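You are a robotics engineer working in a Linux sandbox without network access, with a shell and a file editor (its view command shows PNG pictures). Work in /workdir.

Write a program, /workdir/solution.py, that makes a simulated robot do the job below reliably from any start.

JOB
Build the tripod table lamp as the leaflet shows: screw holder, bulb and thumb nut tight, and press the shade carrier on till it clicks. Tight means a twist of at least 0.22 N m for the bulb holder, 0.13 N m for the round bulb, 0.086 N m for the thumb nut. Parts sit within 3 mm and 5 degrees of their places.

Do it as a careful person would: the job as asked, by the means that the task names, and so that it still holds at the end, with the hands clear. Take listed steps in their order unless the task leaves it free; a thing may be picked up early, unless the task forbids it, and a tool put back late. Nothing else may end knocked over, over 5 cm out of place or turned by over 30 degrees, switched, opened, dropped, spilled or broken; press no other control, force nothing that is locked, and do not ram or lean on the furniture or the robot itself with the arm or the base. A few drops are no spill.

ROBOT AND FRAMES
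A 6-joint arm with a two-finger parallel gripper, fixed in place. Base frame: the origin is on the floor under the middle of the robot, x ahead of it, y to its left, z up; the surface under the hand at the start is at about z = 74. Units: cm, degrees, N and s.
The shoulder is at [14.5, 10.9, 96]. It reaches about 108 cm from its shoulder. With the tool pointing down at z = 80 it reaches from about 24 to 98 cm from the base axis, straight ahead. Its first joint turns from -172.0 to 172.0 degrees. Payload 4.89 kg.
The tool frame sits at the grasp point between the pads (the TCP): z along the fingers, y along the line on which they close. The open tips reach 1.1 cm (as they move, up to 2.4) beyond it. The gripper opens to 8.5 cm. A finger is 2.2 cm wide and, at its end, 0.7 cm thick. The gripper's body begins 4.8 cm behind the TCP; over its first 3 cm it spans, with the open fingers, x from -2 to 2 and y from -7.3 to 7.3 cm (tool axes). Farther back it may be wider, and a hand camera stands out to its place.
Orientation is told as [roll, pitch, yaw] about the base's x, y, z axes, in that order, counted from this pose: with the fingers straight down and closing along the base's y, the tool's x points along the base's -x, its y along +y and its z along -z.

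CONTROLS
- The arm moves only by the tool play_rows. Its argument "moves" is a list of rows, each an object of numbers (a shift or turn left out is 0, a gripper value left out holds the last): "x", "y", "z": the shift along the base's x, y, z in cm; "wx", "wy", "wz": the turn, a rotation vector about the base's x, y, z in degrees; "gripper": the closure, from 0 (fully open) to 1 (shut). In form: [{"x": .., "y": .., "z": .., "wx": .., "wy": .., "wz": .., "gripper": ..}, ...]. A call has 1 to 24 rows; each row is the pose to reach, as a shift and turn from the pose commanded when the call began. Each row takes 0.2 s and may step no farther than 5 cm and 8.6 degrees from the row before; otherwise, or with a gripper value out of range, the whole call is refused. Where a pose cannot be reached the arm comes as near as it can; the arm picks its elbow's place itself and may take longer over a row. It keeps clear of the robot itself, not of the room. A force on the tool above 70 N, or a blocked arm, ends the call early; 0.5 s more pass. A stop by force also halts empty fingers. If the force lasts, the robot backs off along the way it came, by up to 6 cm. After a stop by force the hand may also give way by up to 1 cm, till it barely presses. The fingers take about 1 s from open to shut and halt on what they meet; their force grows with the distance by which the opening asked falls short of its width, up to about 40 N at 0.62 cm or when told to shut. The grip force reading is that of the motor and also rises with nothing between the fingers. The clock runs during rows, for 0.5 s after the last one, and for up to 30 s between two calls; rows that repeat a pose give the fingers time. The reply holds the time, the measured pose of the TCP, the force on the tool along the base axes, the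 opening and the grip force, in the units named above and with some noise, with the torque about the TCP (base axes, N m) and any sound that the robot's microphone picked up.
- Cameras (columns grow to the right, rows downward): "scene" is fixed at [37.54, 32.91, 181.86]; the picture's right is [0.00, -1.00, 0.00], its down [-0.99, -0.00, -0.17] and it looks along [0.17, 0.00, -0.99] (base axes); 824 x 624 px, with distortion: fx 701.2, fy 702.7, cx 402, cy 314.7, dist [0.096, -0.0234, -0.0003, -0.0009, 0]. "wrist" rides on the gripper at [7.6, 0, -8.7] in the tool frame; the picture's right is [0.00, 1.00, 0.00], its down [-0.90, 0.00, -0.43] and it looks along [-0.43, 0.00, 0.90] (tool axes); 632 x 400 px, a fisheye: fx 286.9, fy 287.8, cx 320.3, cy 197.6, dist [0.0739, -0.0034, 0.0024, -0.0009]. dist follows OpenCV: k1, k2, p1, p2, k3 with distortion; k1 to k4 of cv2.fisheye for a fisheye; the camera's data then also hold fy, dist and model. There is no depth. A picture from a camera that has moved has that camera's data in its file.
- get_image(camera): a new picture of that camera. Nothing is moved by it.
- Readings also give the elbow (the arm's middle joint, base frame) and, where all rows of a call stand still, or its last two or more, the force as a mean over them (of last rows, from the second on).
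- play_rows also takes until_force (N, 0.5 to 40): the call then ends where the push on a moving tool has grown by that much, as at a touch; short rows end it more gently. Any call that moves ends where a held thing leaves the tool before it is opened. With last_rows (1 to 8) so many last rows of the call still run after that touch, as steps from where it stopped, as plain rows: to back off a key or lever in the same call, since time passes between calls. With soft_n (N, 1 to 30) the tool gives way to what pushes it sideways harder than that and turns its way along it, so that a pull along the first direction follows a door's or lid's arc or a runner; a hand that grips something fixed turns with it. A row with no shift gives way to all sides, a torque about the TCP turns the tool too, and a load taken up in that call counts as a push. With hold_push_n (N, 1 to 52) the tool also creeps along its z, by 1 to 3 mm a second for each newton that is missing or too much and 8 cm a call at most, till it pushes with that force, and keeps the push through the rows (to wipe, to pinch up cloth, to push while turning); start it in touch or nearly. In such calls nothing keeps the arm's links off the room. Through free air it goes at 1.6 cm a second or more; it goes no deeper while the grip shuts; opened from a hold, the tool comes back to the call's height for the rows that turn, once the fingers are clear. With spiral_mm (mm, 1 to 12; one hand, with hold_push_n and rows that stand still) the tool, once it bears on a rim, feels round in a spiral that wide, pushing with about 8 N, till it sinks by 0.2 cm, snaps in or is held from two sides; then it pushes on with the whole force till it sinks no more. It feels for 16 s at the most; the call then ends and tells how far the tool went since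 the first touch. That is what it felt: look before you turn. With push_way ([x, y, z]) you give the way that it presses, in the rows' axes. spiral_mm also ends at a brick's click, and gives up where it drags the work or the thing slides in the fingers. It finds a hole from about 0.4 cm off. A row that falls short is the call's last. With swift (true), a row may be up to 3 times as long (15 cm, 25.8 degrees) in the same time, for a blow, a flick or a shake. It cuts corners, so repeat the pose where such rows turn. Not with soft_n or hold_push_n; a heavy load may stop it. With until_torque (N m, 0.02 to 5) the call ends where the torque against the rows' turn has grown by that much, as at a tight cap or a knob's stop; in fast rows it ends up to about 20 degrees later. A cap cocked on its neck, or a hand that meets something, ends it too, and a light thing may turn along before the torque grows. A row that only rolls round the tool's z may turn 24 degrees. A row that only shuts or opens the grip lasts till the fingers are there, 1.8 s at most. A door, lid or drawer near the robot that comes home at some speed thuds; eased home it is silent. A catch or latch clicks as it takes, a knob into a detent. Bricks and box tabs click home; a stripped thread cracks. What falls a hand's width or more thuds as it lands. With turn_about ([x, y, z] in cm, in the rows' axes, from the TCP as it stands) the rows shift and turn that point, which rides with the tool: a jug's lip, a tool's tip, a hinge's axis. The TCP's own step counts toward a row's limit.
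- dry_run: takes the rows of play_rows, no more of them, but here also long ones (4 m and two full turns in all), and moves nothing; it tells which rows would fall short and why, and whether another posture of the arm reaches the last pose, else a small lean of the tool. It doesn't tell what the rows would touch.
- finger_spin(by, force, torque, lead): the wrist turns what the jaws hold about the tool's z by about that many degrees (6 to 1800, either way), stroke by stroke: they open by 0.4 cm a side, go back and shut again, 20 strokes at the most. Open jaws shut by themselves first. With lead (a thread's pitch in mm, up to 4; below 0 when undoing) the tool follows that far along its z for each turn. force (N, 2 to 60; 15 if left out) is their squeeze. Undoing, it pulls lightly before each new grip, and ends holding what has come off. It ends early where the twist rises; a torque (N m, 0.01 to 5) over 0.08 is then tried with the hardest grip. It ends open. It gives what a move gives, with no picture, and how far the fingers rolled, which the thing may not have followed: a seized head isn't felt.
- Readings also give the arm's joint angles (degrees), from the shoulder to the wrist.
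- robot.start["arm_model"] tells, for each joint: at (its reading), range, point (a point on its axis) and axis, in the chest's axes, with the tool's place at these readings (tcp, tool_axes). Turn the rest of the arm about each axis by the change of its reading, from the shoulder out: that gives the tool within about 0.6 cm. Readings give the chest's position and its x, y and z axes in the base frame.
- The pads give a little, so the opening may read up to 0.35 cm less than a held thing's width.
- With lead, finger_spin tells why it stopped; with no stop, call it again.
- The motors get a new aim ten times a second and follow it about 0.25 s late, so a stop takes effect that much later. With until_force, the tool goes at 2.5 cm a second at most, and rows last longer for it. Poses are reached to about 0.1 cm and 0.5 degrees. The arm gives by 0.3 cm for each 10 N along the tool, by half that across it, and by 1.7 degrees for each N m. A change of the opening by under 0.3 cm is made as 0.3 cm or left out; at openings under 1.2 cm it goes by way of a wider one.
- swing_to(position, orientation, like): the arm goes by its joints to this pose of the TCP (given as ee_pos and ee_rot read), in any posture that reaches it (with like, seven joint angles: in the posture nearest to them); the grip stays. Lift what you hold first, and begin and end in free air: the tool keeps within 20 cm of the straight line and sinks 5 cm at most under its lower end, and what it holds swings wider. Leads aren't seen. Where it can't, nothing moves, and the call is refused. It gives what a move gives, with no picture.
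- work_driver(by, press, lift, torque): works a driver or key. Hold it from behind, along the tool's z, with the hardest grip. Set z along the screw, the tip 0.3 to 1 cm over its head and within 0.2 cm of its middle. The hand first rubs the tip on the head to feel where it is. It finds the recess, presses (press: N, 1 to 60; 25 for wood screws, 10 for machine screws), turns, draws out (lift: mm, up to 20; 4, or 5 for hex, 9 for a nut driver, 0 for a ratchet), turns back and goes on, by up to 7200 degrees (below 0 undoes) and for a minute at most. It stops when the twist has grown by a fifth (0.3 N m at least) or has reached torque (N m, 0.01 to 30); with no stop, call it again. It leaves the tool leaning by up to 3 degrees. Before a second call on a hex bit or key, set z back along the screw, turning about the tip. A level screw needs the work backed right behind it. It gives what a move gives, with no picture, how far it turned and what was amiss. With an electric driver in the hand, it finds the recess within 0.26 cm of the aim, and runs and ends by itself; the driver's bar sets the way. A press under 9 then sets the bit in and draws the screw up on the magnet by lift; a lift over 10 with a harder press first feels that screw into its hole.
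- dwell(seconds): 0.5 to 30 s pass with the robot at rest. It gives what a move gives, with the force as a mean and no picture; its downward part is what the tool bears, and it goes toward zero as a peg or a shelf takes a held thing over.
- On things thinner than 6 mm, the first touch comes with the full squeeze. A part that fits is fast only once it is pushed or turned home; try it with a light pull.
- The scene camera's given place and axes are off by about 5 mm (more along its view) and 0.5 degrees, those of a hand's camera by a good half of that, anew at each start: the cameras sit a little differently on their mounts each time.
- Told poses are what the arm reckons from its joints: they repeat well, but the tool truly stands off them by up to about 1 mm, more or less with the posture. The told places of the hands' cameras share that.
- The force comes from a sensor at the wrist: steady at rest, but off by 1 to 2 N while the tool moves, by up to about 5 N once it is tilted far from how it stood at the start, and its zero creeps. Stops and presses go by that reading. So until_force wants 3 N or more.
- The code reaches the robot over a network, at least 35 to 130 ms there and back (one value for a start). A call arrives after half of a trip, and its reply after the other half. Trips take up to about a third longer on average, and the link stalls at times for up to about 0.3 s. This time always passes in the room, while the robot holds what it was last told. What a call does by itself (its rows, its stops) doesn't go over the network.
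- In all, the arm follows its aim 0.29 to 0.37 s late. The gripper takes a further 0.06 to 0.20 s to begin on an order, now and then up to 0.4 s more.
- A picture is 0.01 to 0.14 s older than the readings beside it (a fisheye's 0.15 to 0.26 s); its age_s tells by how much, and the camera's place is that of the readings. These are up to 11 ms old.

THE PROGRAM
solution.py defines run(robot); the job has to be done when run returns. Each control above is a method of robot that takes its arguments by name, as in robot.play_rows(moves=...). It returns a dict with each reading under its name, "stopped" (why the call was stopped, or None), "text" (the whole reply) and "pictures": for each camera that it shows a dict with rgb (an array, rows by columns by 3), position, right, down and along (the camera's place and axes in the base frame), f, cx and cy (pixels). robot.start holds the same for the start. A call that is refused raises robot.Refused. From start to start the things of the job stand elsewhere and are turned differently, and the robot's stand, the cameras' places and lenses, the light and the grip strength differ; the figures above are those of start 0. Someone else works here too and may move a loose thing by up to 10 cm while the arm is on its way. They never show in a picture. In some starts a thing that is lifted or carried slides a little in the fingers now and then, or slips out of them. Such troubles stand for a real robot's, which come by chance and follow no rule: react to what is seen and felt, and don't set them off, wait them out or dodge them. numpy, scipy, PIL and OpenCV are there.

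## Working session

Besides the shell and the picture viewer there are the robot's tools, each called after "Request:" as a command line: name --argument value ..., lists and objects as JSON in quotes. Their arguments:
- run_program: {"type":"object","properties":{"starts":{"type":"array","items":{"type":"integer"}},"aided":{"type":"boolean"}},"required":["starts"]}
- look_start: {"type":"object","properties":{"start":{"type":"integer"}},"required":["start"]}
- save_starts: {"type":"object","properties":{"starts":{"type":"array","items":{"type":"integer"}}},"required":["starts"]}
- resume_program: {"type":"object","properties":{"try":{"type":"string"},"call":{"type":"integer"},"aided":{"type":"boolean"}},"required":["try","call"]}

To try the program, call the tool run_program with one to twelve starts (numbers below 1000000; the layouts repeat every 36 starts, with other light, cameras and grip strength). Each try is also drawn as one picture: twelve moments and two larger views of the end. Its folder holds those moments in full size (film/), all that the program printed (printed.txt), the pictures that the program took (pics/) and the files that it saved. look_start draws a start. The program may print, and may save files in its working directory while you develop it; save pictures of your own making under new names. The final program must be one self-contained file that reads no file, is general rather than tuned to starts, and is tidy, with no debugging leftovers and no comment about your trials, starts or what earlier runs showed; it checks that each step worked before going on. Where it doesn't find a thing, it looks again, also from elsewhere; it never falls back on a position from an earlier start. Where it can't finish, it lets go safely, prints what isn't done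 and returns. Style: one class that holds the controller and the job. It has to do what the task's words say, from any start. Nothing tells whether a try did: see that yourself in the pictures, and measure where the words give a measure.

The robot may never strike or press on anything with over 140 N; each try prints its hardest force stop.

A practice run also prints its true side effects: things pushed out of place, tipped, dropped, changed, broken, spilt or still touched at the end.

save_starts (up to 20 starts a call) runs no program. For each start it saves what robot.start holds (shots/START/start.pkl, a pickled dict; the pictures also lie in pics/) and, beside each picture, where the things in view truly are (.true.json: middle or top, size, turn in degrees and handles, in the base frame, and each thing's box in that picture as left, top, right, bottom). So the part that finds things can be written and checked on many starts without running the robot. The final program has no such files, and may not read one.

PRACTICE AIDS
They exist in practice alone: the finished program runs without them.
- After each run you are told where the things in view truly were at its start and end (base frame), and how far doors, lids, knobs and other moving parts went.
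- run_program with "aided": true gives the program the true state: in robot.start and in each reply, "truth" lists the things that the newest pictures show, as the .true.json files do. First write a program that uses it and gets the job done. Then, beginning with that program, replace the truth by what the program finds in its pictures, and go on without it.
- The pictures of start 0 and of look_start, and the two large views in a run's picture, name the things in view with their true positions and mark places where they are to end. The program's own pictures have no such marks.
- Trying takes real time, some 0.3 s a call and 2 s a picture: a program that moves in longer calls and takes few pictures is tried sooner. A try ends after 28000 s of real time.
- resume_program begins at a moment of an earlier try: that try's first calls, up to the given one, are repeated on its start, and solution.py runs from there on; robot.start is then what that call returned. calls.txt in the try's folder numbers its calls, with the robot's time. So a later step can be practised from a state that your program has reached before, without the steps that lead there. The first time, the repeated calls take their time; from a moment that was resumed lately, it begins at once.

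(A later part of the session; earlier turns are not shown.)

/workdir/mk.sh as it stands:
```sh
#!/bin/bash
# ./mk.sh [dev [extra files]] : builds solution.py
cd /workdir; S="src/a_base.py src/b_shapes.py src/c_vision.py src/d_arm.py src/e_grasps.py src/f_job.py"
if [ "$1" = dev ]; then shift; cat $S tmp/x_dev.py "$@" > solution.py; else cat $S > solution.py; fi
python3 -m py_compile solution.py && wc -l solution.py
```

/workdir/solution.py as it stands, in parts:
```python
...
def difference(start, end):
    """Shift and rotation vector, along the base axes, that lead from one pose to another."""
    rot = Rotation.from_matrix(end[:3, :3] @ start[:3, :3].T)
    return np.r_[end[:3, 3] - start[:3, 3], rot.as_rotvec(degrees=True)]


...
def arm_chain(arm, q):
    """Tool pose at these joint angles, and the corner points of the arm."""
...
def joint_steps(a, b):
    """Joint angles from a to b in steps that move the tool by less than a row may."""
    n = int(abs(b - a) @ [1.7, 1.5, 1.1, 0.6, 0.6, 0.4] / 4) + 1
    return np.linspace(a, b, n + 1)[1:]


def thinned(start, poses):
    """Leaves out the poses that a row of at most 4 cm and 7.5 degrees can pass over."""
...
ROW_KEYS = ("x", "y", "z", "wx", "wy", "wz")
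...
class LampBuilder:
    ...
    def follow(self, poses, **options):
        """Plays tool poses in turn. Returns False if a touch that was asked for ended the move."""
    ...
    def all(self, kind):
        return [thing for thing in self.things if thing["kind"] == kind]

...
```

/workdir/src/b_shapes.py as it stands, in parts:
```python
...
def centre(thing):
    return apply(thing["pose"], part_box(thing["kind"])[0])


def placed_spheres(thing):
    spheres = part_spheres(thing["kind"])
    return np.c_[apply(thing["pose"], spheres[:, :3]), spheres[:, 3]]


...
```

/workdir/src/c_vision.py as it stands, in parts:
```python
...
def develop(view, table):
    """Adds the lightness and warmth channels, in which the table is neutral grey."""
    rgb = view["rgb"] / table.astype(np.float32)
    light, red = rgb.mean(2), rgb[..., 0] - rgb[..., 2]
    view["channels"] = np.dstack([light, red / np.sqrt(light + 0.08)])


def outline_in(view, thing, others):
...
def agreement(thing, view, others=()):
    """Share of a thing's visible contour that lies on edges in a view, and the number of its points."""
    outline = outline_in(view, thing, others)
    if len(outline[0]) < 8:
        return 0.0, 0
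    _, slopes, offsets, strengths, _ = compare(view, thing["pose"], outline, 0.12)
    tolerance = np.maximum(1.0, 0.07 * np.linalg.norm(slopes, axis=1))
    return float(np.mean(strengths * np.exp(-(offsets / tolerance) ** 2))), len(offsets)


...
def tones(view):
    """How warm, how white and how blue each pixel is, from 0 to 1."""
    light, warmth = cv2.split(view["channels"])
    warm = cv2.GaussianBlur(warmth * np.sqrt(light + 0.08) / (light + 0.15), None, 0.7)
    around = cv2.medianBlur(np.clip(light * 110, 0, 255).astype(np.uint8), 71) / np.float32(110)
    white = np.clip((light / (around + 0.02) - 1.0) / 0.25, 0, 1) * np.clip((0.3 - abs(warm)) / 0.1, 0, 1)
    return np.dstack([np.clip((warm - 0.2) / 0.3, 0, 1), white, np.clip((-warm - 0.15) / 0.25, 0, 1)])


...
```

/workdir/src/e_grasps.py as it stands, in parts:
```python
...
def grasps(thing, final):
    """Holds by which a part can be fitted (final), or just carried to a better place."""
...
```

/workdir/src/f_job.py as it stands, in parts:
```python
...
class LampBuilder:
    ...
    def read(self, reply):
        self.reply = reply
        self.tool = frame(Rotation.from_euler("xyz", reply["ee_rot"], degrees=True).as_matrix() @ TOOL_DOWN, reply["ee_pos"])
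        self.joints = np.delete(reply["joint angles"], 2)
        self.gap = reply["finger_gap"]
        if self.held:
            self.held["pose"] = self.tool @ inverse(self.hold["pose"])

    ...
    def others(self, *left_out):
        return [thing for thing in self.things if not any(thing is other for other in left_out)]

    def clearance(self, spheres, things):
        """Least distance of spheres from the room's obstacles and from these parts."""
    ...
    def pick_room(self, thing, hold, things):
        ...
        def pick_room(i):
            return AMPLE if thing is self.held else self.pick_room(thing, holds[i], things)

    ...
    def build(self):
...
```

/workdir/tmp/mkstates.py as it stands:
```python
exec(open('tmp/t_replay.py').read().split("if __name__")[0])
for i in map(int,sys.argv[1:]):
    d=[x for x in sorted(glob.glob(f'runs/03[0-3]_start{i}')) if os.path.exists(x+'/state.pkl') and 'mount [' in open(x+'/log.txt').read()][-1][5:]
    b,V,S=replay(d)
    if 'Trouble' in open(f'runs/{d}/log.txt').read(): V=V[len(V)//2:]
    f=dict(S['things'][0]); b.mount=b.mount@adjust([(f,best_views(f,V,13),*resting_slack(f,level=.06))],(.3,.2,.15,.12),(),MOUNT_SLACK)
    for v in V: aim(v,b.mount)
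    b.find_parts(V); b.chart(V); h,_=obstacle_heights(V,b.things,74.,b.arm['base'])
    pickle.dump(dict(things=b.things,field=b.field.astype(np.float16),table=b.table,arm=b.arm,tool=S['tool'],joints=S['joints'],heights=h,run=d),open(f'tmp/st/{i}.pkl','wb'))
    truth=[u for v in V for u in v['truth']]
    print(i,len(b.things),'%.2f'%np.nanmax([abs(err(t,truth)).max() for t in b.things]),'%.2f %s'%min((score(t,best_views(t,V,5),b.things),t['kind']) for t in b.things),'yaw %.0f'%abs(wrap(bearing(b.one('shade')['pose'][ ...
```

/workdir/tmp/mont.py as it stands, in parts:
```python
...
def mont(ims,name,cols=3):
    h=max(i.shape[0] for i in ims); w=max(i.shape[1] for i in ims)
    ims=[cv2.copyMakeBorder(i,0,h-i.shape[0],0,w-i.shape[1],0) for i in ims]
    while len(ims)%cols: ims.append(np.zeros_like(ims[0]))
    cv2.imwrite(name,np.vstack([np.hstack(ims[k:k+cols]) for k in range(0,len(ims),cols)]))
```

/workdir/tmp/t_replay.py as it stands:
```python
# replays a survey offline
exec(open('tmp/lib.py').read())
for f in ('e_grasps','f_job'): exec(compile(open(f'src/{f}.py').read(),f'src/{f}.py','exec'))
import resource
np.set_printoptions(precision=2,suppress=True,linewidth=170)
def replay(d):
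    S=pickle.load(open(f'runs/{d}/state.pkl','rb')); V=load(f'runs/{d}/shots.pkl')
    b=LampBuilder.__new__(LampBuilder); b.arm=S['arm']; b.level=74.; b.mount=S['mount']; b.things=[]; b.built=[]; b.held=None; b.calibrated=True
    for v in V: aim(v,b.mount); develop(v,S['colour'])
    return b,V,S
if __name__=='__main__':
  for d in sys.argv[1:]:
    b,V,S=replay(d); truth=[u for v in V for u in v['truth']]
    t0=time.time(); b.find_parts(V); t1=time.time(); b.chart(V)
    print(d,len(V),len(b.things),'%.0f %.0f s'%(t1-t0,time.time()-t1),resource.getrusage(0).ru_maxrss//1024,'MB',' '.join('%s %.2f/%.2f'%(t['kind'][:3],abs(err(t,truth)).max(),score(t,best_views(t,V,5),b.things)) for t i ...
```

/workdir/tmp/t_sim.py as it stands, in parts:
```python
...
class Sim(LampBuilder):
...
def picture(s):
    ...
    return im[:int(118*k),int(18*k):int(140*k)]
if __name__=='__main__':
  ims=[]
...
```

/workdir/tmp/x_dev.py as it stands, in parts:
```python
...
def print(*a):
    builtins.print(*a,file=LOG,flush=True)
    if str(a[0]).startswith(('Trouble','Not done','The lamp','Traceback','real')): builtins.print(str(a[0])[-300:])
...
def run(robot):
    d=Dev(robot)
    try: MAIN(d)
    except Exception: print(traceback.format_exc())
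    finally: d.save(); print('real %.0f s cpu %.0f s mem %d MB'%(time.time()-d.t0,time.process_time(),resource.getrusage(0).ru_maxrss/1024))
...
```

View /workdir/tmp/m.png

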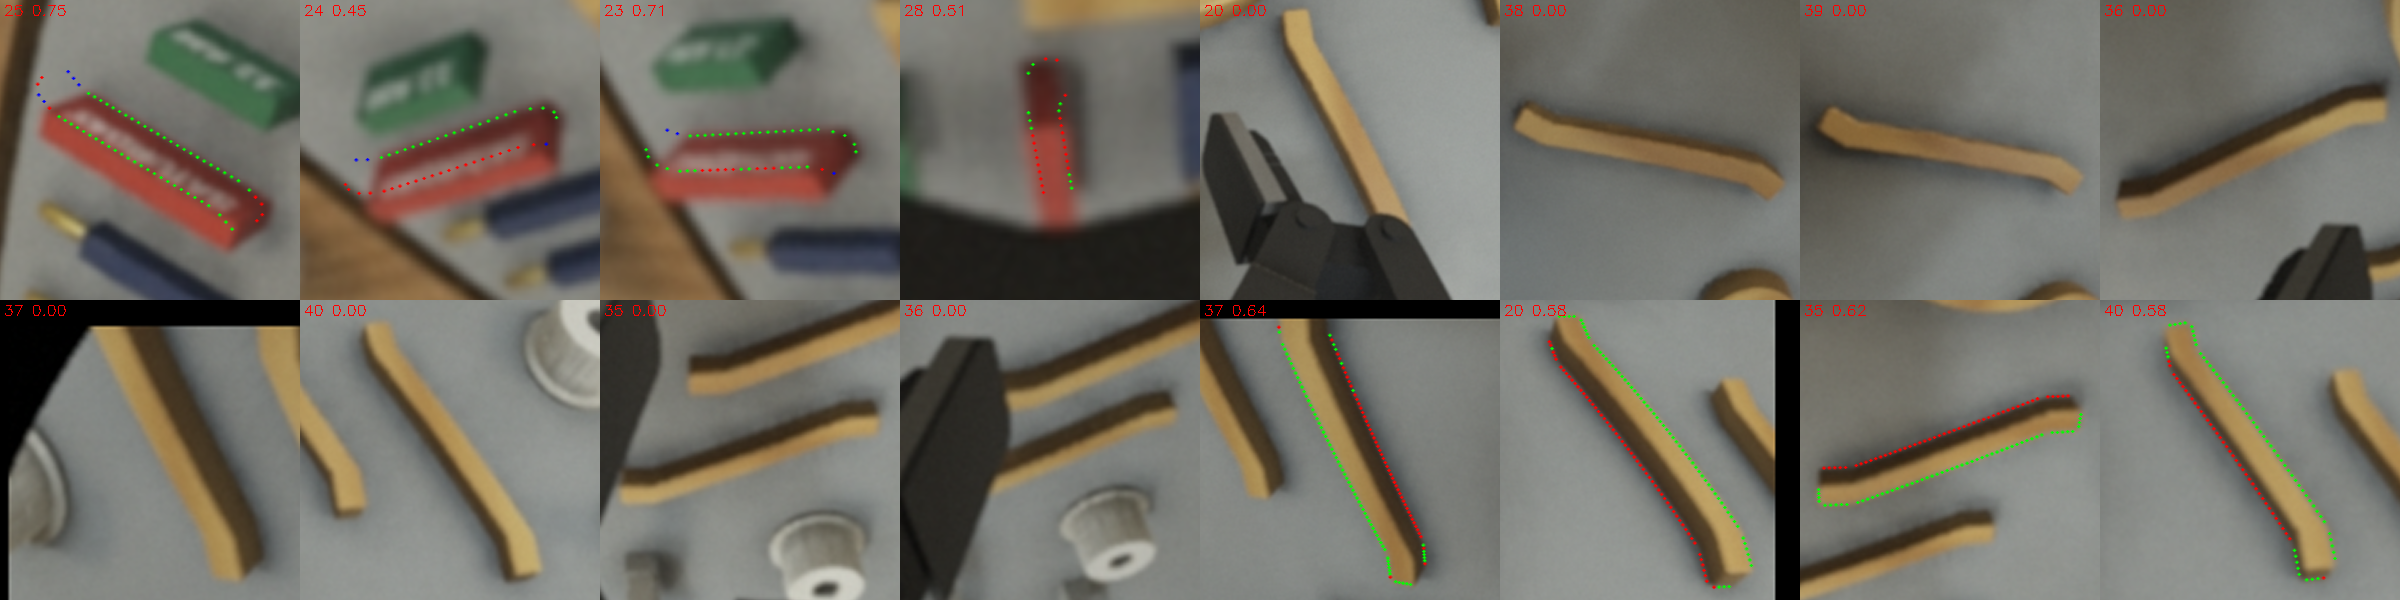

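```bash
cd /workdir && python3 - <<'E'
p='src/c_vision.py'; s=open(p).read()
s=s.replace('''    view["channels"] = np.dstack([light, red / np.sqrt(light + 0.08)])
''','''    view["channels"] = np.dstack([light, red / np.sqrt(light + 0.08)])
    view["golden"] = cv2.GaussianBlur(rgb[..., 1] - rgb[..., 2] - 0.28 * red, None, 1.0) > 0
''')
s=s.replace('''"""Adds the lightness and warmth channels, in which the table is neutral grey."""''','''"""Adds the lightness and warmth channels, in which the table is neutral grey, and tells golden from red."""''')
s=s.replace('''    return np.dstack([np.clip((warm - 0.2) / 0.3, 0, 1), white,''','''    return np.dstack([np.clip((warm - 0.2) / 0.3, 0, 1) * view["golden"], white,''')
s=s.replace("np.maximum(1.0, 0.07 * np.linalg.norm(slopes, axis=1))","np.maximum(0.9, 0.1 * np.linalg.norm(slopes, axis=1))")
open(p,'w').write(s)
E
cat > tmp/t_d.py <<'E'
exec(open('tmp/t_replay.py').read().split("if __name__")[0])
ims=[]
for d,k in (('031_start14',23),('030_start4',2),('030_start1',1),('032_start22',2),('033_start29',2),('033_start33',1)):
    b,V,S=replay(d); v=V[k]; ims+=[v['rgb'][:,:,::-1],(tones(v)[:,:,::-1]*255).astype(np.uint8)]
mont([cv2.resize(i,None,fx=.7,fy=.7) for i in ims],'tmp/m.png',4)
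E
python3 tmp/t_d.py; python3 tmp/mkstates.py 14; V=1 timeout 100 python3 tmp/t_sim.py 2 2>&1 | tail -22
```

```text
14 11 0.21 0.62 leg yaw 1 |   File "src/f_job.py", line 603, in fit
    self.insert(thing, SEATS[kind])
    ~~~~~~~~~~~^^^^^^^^^^^^^^^^^^^^
  File "src/f_job.py", line 466, in insert
    self.go(shifted(base["pose"] @ pose @ self.hold["pose"], seat[3][0] * Z + aside))
    ~~~~~~~^^^^^^^^^^^^^^^^^^^^^^^^^^^^^^^^^^^^^^^^^^^^^^^^^^^^^^^^^^^^^^^^^^^^^^^^^^
  File "src/f_job.py", line 74, in go
    raise RuntimeError("no free way for the arm")
RuntimeError: no free way for the arm
  pick leg [69.4  9.5 74.7] tilt 34 room 3.00 [ -9.9  40.1 118.7 188.2  72.3 151.8]
  pick leg [70.9 19.5 74.7] tilt 40 room 1.45 [ -0.2  44.6 115.9 197.9  74.5 160.6]
  pick leg [74.4  1.5 74.7] tilt 1 room 3.00 [ -9.8  42.2  90.3 131.6  90.6 -34.1]
  pick foot [61.3 37.3 82.1] tilt 0 room 0.35 [ 22.4  28.8  88.5 117.3  90.  -39.1]
  pick leg [74.4  1.5 74.7] tilt 30 room 2.36 [-11.8  42.7 108.5 180.7  84.5 170.4]
  pick bulb [46.7  2.  75.5] tilt 28 room 3.00 [  1.2  24.1 127.6 140.3 115.8 -65.1]
  pick hub [74.6 34.8 75. ] tilt 10 room 1.80 [ 16.7  48.5  82.3 140.7  89.4  -3.2]
  pick holder [58.6 18.1 75.8] tilt 0 room 3.00 [  5.1  29.1 114.4 143.5  90.    5.1]
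  pick bulb [55.9  0.6 77.8] tilt 0 room 1.57 [-14.9  20.1 123.3 143.4  90.  -34.9]
  pick carrier [46.1 21.2 75.8] tilt 27 room 3.00 [ 23.5  25.9 128.3 152.1 116.7 -74.3]
  pick shade [62.7 59.2 79.3] tilt 0 room 3.00 [ 36.8  51.9  55.6 107.5  90.   -0.5]
Not done: shade, nut.
2 FAIL 7 8s relay leg 0; foot 0/-60; ** no free way for the arm
```

View /workdir/tmp/m.png

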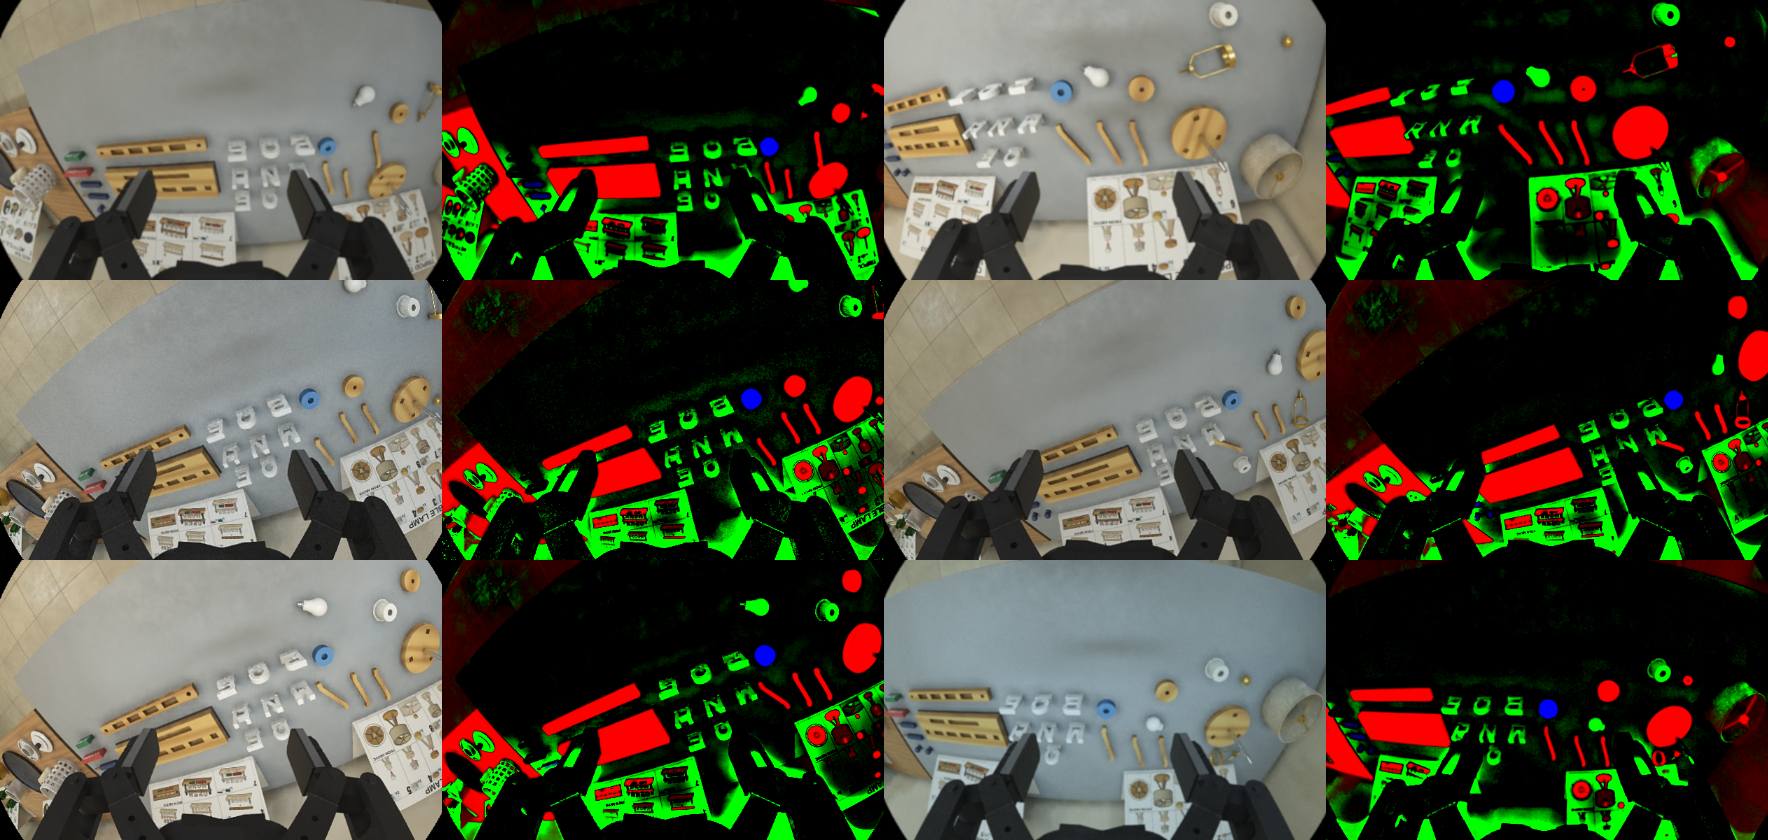

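```bash
cd /workdir && cat > tmp/t_p.py <<'E'
exec(open('tmp/t_sim.py').read().split("if __name__")[0])
import cProfile,pstats
s=Sim(int(sys.argv[1])); cProfile.run('s.build()','/tmp/prof'); pstats.Stats('/tmp/prof').sort_stats('cumtime').print_stats(28)
E
timeout 400 python3 tmp/t_p.py 3 | cut -c1-130 | grep -v "^$" | tail -30 &
for i in 4 5 6 7 8 9 10 11 12 13 14 15; do timeout 25 python3 tmp/t_sim.py $i || echo $i timeout; done; wait
```

```text
4 FAIL 0 0s ** the leg can't be reached
5 OK 15s foot 4/20; foot 2/0
6 timeout
7 FAIL 3 3s foot 0/-20; relay leg 3; foot 0/120; ** the carrier can't be reached
8 FAIL 3 4s foot 0/40; foot 0/-80; ** the carrier can't be reached
9 FAIL 3 21s foot 0/20; foot 0/-60; ** the carrier can't be reached; (19s)
10 OK 15s foot 0/-20; relay leg 0; foot 0/100; foot 2/0
11 FAIL 7 8s foot 0/-80; relay bulb 13; foot 7/0; ** no free way for the arm
12 OK 12s foot 0/-40; foot 0/-120; foot 4/0
13 FAIL 3 2s ** the carrier can't be reached
14 FAIL 2 4s foot 4/0; foot 0/-100; ** no free way for the arm
15 OK 13s foot 0/20; foot 0/20; relay leg 0; foot 0/-40; relay holder 11; foot 4/0
   List reduced from 319 to 28 due to restriction <28>
   ncalls  tottime  percall  cumtime  percall filename:lineno(function)
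        1    0.000    0.000  178.335  178.335 {built-in method builtins.exec}
        1    0.000    0.000  178.335  178.335 <string>:1(<module>)
        1    0.000    0.000  178.335  178.335 src/f_job.py:687(build)
       11    0.000    0.000  178.271   16.206 <string>:45(attempt)
      335    0.025    0.000  171.007    0.510 src/f_job.py:446(seat_plan)
      365    0.483    0.001  170.814    0.468 src/f_job.py:184(plan)
        4    0.084    0.021  168.102   42.025 src/f_job.py:514(move_foot)
        1    0.000    0.000  167.900  167.900 src/f_job.py:594(choose_site)
       71    0.015    0.000  165.997    2.338 src/f_job.py:558(site_suits)
    28951    0.406    0.000  150.851    0.005 src/f_job.py:113(room)
   117749    0.521    0.000  136.877    0.001 src/f_job.py:106(room_at)
    24954    0.251    0.000  132.054    0.005 src/f_job.py:179(place_room)
   118736    4.714    0.000   84.155    0.001 src/f_job.py:95(clearance)
  1185215   12.450    0.000   71.349    0.000 src/b_shapes.py:159(part_distance)
   119857    3.564    0.000   54.098    0.000 src/d_arm.py:93(robot_spheres)
   274163   11.982    0.000   33.395    0.000 src/d_arm.py:38(arm_joints)
   154135    3.069    0.000   29.451    0.000 src/b_shapes.py:97(shape_distance)
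   600083    2.868    0.000   26.121    0.000 src/d_arm.py:67(beads)
     3997    0.078    0.000   21.119    0.005 src/f_job.py:169(pick_room)
     3859    0.009    0.000   20.992    0.005 src/f_job.py:192(pick_room)
   307453   11.835    0.000   20.600    0.000 src/b_shapes.py:87(polygon_distance)
   152102    0.214    0.000   17.196    0.000 src/f_job.py:188(strain)
   123402    4.744    0.000   16.459    0.000 src/d_arm.py:23(arm_chain)
  6236284   13.412    0.000   13.412    0.000 {method 'reduce' of 'numpy.ufunc' objects}
```

```bash
cd /workdir && cat > tmp/t_d.py <<'E'
exec(open('tmp/t_sim.py').read().split("if __name__")[0])
ims=[]
for i,kind in ((0,'leg'),(4,'leg'),(1,'carrier'),(7,'carrier'),(8,'carrier'),(9,'carrier'),(13,'carrier'),(14,None)):
    s=Sim(i); ims.append(picture(s))
    for t in s.all(kind):
        oth=s.others(t); print(i,kind,centre(t),'r %.0f'%np.linalg.norm((centre(t)-s.arm['base'])[:2]),'self clearance %.1f'%s.clearance(placed_spheres(t),[]),'up',t['pose'][2,:3].round(2))
        for fin in (True,False):
            R=np.array([s.pick_room(t,h,oth) for h in grasps(t,fin)]); print('   ',fin,len(R),np.isfinite(R).sum(),np.sort(R)[::-1][:6])
mont([cv2.resize(i,None,fx=.65,fy=.65,interpolation=cv2.INTER_AREA) for i in ims],'tmp/m.png',4)
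E
python3 tmp/t_d.py
```

```text
0 leg [69.1 -4.2 74.7] r 63 self clearance 1.9 up [ 0. -1.  0.]
    True 6 3 [-3.9 -5.3 -5.3 -inf -inf -inf]
    False 12 5 [-0.7 -1.8 -5.3 -5.3 -5.6 -inf]
0 leg [66.9  6.8 74.7] r 61 self clearance 3.0 up [ 0. -1.  0.]
    True 6 5 [ 3.   3.  -2.7 -4.8 -5.3 -inf]
    False 12 11 [3.  3.  3.  3.  3.  2.8]
0 leg [68.3 17.4 74.7] r 65 self clearance 3.0 up [ 0. -1.  0.]
    True 6 6 [ 3.   3.   3.  -4.  -5.3 -5.3]
    False 12 12 [3. 3. 3. 3. 3. 3.]
4 leg [ 70.8 -14.3  74.7] r 66 self clearance 1.2 up [ 0. -1.  0.]
    True 6 0 [-inf -inf -inf -inf -inf -inf]
    False 12 0 [-inf -inf -inf -inf -inf -inf]
4 leg [72.   2.2 74.7] r 66 self clearance 2.4 up [ 0. -1.  0.]
    True 6 3 [-5.3 -5.3 -5.3 -inf -inf -inf]
    False 12 9 [ 3.   2.6  2.4 -0.5 -2.2 -2.9]
4 leg [71.4 -5.3 74.7] r 66 self clearance 3.0 up [ 0. -1.  0.]
    True 6 3 [-5.3 -5.3 -5.3 -inf -inf -inf]
    False 12 3 [-5.3 -5.3 -5.3 -inf -inf -inf]
1 carrier [12.5 60.  75.7] r 60 self clearance 3.0 up [ 0.3  0.9 -0.2]
    True 20 0 [-inf -inf -inf -inf -inf -inf]
    False 44 0 [-inf -inf -inf -inf -inf -inf]
7 carrier [57.5 62.8 75.8] r 81 self clearance 3.0 up [ 0.3  0.9 -0.2]
    True 20 0 [-inf -inf -inf -inf -inf -inf]
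    False 44 1 [-0.1 -inf -inf -inf -inf -inf]
8 carrier [19.1 60.8 75.8] r 62 self clearance 3.0 up [ 0.3  0.9 -0.2]
    True 20 0 [-inf -inf -inf -inf -inf -inf]
    False 44 0 [-inf -inf -inf -inf -inf -inf]
9 carrier [16.9 64.1 75.7] r 65 self clearance 3.0 up [-0.2  0.9 -0.2]
    True 20 0 [-inf -inf -inf -inf -inf -inf]
    False 44 4 [  3.   3.   3.   3. -inf -inf]
13 carrier [ 6.3 71.4 75.8] r 71 self clearance 1.3 up [ 0.4  0.9 -0.2]
    True 20 0 [-inf -inf -inf -inf -inf -inf]
    False 44 0 [-inf -inf -inf -inf -inf -inf]
```

View /workdir/tmp/m.png

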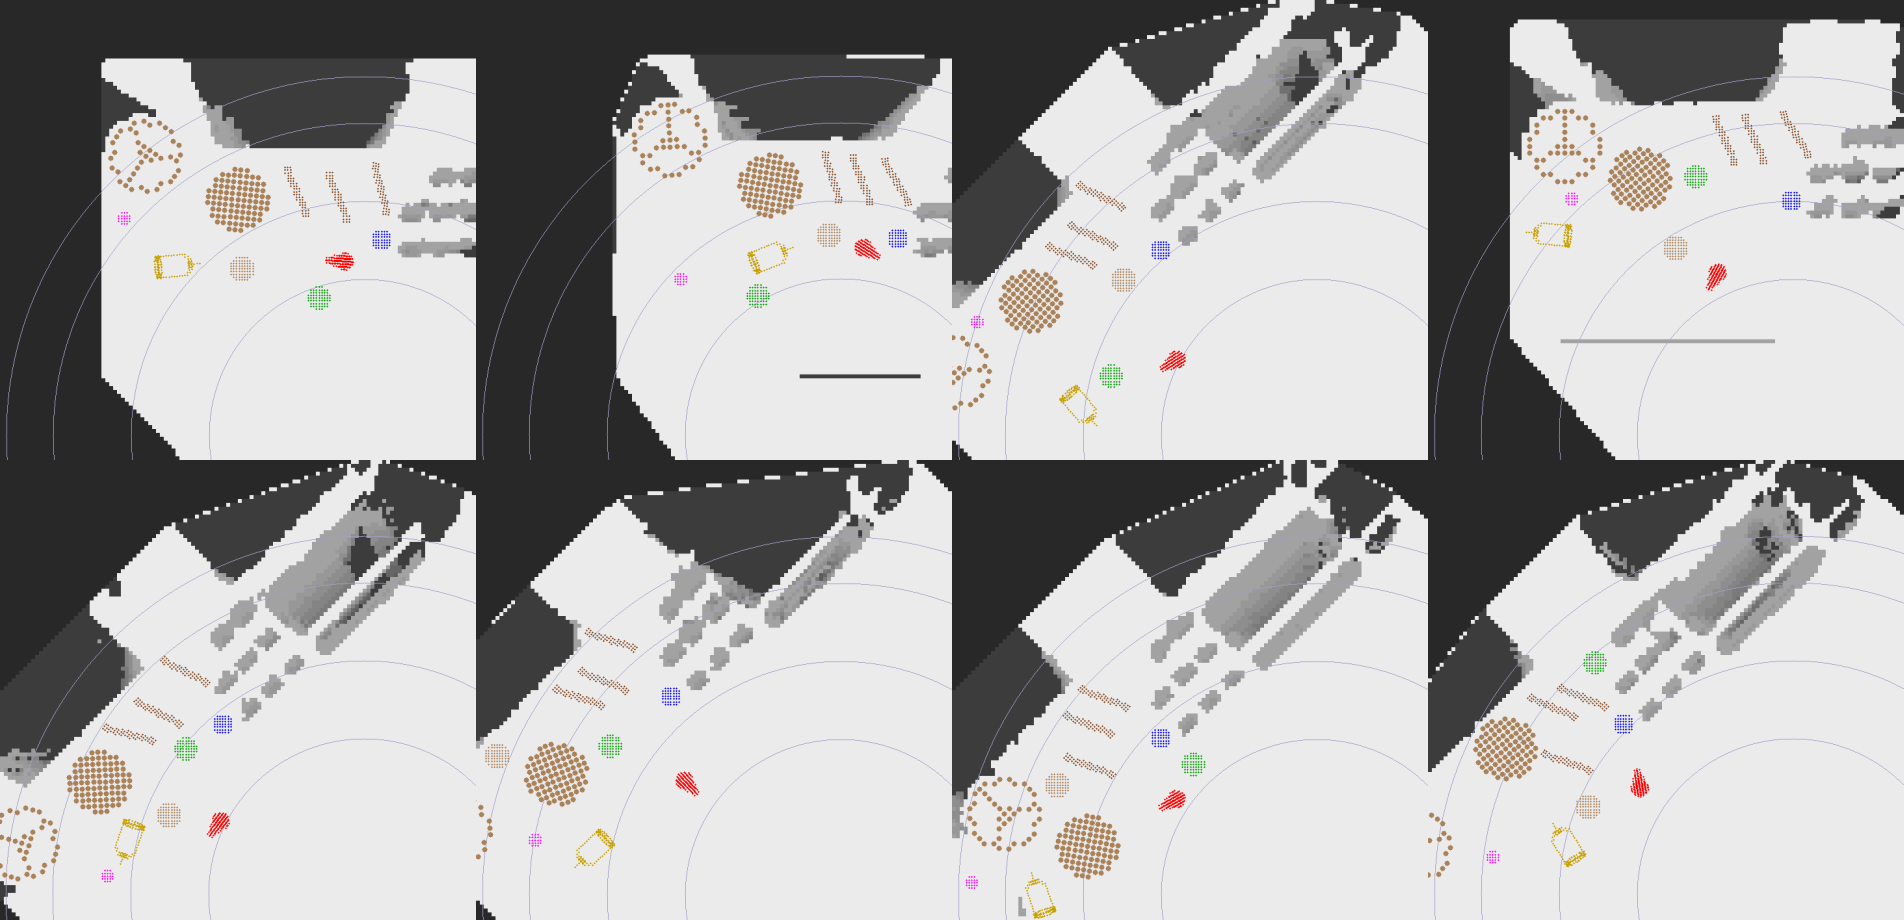

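```bash
cd /workdir && cat tmp/x3.py; ls runs/026_start0 runs/027_start10 | head -30; cat runs/026_start0/printed.txt | cut -c1-260 | head -40
```

```text
import re
def sweep(d,qa,qb,n=18):
    qs=list(np.linspace(d.joints,qa,25-n)[1:])+list(np.linspace(qa,qb,n+1)[1:])
    rows=[dict(zip(ROW_KEYS,map(float,difference(d.tool,arm_chain(d.arm,q)[0])))) for q in qs]
    try: t=d.robot.r.dry_run(moves=rows)['text']
    except d.robot.Refused as e: return 'REF '+str(e)[:80]
    m=re.search(r'row (\d+): ([^;]*);',t)
    if not m: return None
    return (np.round(qs[int(m.group(1))-1]).astype(int).tolist(),m.group(2)[:40])
def MAIN(d):
    q0=np.array([30,15,90,105,90,0.])
    d.follow(thinned(d.tool,[arm_chain(d.arm,q)[0] for q in joint_steps(d.joints,q0)]))
    for q1 in (0,30,60,75,91,105):
        for q2 in (20,42):
            print('fail',q1,q2,sweep(d,[q1,q2,103,140,120,40],[q1,q2,103,175,160,40]))
    for q3 in (60,105,135):
      for q4 in (30,60,90,120,150,180,210):
        for q6 in (-150,-90,0,90):
            q2=10 if q3>70 else 30
            print(q3,q4,q6,sweep(d,[30,q2,q3,q4,90,q6],[30,q2,q3,q4,166,q6]),sweep(d,[30,q2,q3,q4,90,q6],[30,q2,q3,q4,14,q6]))
runs/026_start0:
calls.txt
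film
film.png
pics
printed.txt
solution.py

runs/027_start10:
calls.txt
film
film.png
pics
printed.txt
shots.pkl
solution.py
state.pkl
-60 ........
-45 ........
-30 ........
-15 ........
0 ........
15 ........
30 .......B
45 ....BBBB
every row is in reach
would fall short: row 6 (row 6: the arm would meet the robot's body; short by 9.6 cm and 0.0 degrees; no clear posture reaches the last pose from here; it does with the tool turned by [13.0, -8.0, 0.0] degrees about the base axes)
60 ....BBBB
75 ...BBBBB
90 ..BBBBBB
105 .BBBBBBB
```

```bash
cd /workdir && tail -22 runs/026_start0/solution.py | cut -c1-220; tail -n +14 runs/026_start0/printed.txt | cut -c1-200 | head; head -12 runs/026_start10/printed.txt | cut -c1-100; cat > tmp/x3.py <<'E'
import re
def sweep(d,qa,qb,n=14):
    qs=list(np.linspace(d.joints,qa,25-n)[1:])+list(np.linspace(qa,qb,n+1)[1:])
    rows=[dict(zip(ROW_KEYS,map(float,difference(d.tool,arm_chain(d.arm,q)[0])))) for q in qs]
    try: t=d.robot.r.dry_run(moves=rows)['text']
    except d.robot.Refused as e: return 'REF '+str(e)[:80]
    m=re.search(r'row (\d+): ([^;]*);',t)
    if not m: return None
    q=qs[int(m.group(1))-1]
    return (np.round(q).astype(int).tolist(),arm_chain(d.arm,q)[1][0].round(1).tolist(),m.group(2)[:40])
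def MAIN(d):
    q0=np.array([0,15,90,105,90,0.])
    d.follow(thinned(d.tool,[arm_chain(d.arm,q)[0] for q in joint_steps(d.joints,q0)]))
    for q2,q3 in ((0,110),(15,110),(30,110),(45,90),(60,60)):
        print('right',q2,q3,sweep(d,[0,q2,q3,q2+q3,90,0],[-70,q2,q3,q2+q3,90,0]))
    for q1 in (-40,-20,0,10,20,30,45,60,75,90,105):
        print('back',q1,sweep(d,[q1,5,110,115,90,0],[q1,-37,130,93,90,0]))
E
./mk.sh dev tmp/x3.py
```

```text
def looking(target,dist,yaw,tilt):
    R=turn(Z,yaw)@turn(Y,-tilt)@TOOL_DOWN; return frame(R,np.array(target)-R[:,2]*dist)
LH,LO,K=6.6,1.97,4.9
def leg_grasp(e,s):
    d=unit([2*LO,0,-2*K]); n=-Y
    z=np.cos(np.radians(e))*d-np.sin(np.radians(e))*n; x=np.sin(np.radians(e))*d+np.cos(np.radians(e))*n
    return frame(np.column_stack([x,np.cross(z,x),z]),d*s-n*.5+1.1*x-2.45*z)
def lying_leg(x,y,yaw): return frame(turn(Z,yaw)@turn(X,-90)@turn(Y,180),[x,y,74.73])
def run(robot):
    c=Ctl(robot)
    for q1 in range(-60,111,15):
        out=[]
        for q2 in (0,-8,-12,-16,-20,-25,-30,-40):
            T=arm_chain(c.arm,np.array([q1,q2,105-q2*.5,105+q2*.5,90,0.]))[0]
            T0=arm_chain(c.arm,np.array([q1,10,100,110,90,0.]))[0]
            qs=np.linspace(c.q,[q1,10,100,110,90,0.],6)[1:]
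            rows=[dict(zip(('x','y','z','wx','wy','wz'),map(float,difference(c.tool,p)))) for p in [arm_chain(c.arm,a)[0] for a in qs]+[T]]
            try: t=robot.dry_run(moves=rows)['text']
            except robot.Refused as e: t='REF'+str(e)
            out.append('B' if 'body' in t else '?' if 'short' in t and 'row' in t else '.')
            if q1==60 and q2 in(0,-30): print(t)
        print(q1,''.join(out))
105 .BBBBBBB
-60 ........
-45 ........
-30 ........
-15 ........
0 ........
15 ........
30 .......B
45 ....BBBB
every row is in reach
would fall short: row 6 (row 6: the arm would meet the robot's body; short by 9.5 cm and 0.0 degrees
60 ....BBBB
75 ...BBBBB
1719 solution.py
```

Request:
run_program --starts '[4]' --aided true

```text
start 4: the program ran to its end; ended at 5 s after 17 calls; force stops 0; side effects: none; picture: runs/034_start4/film.png
truly, at the start (base frame, cm): lamp foot middle [69.7, 18.1, 82.1], turned 170.0 degrees; lamp leg middle [71.7, 2.4, 74.7], turned -94.0 degrees; lamp leg middle [71.0, -5.0, 74.7], turned -90.0 degrees; lamp leg middle [70.5, -14.1, 74.7], turned -82.0 degrees; lamp hub middle [57.0, 3.1, 75.0], turned 169.0 degrees; drum shade middle [81.2, 43.7, 79.3], turned -87.0 degrees; bulb holder middle [41.3, 21.3, 75.8], turned 67.0 degrees; round bulb middle [52.9, -6.8, 75.5], turned -166.0 degrees; shade carrier middle [51.7, 17.4, 75.8], turned 20.0 degrees; thumb nut middle [45.5, 41.0, 75.2], turned -126.0 degrees
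truly, at the end (base frame, cm): lamp foot middle [69.7, 18.1, 82.1], turned 170.0 degrees; lamp leg middle [71.7, 2.4, 74.7], turned -94.0 degrees; lamp leg middle [71.0, -5.0, 74.7], turned -90.0 degrees; lamp leg middle [70.5, -14.1, 74.7], turned -82.0 degrees; lamp hub middle [57.0, 3.1, 75.0], turned 169.0 degrees; drum shade middle [81.2, 43.7, 79.3], turned -87.0 degrees; bulb holder middle [41.3, 21.3, 75.8], turned 67.0 degrees; round bulb middle [52.9, -6.8, 75.5], turned -166.0 degrees; shade carrier middle [51.7, 17.4, 75.8], turned 20.0 degrees; thumb nut middle [45.5, 41.0, 75.2], turned -126.0 degrees; lamp leaflet middle [91.1, 8.8, 87.3], turned -88.0 degrees; bulb stand middle [56.0, -14.5, 75.0], turned -90.0 degrees; block letter middle [62.0, -22.5, 77.4], turned -90.0 degrees
real 2 s cpu 0 s mem 87 MB
```

```bash
cd /workdir && cat runs/034_start4/log.txt | cut -c1-160
```

```text
right 0 110 None
right 15 110 None
right 30 110 None
right 45 90 None
right 60 60 None
back -40 None
back -20 None
back 0 None
back 10 None
back 20 None
back 30 ([30, -34, 129, 95, 90, 0], [-14.6, -11.9, 131.2], "the arm would meet the robot's body")
back 45 ([45, -19, 121, 102, 90, 0], [-3.8, -9.8, 136.2], "the arm would meet the robot's body")
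back 60 ([60, -19, 121, 102, 90, 0], [-0.9, -12.0, 136.2], "the arm would meet the robot's body")
back 75 ([75, -16, 120, 104, 90, 0], [3.0, -11.3, 136.9], "the arm would meet the robot's body")
back 90 ([90, -13, 119, 106, 90, 0], [6.0, -9.6, 137.4], "the arm would meet the robot's body")
back 105 ([105, -7, 116, 109, 90, 0], [7.4, -5.0, 138.2], "the arm would meet the robot's body")
real 2 s cpu 0 s mem 87 MB
```

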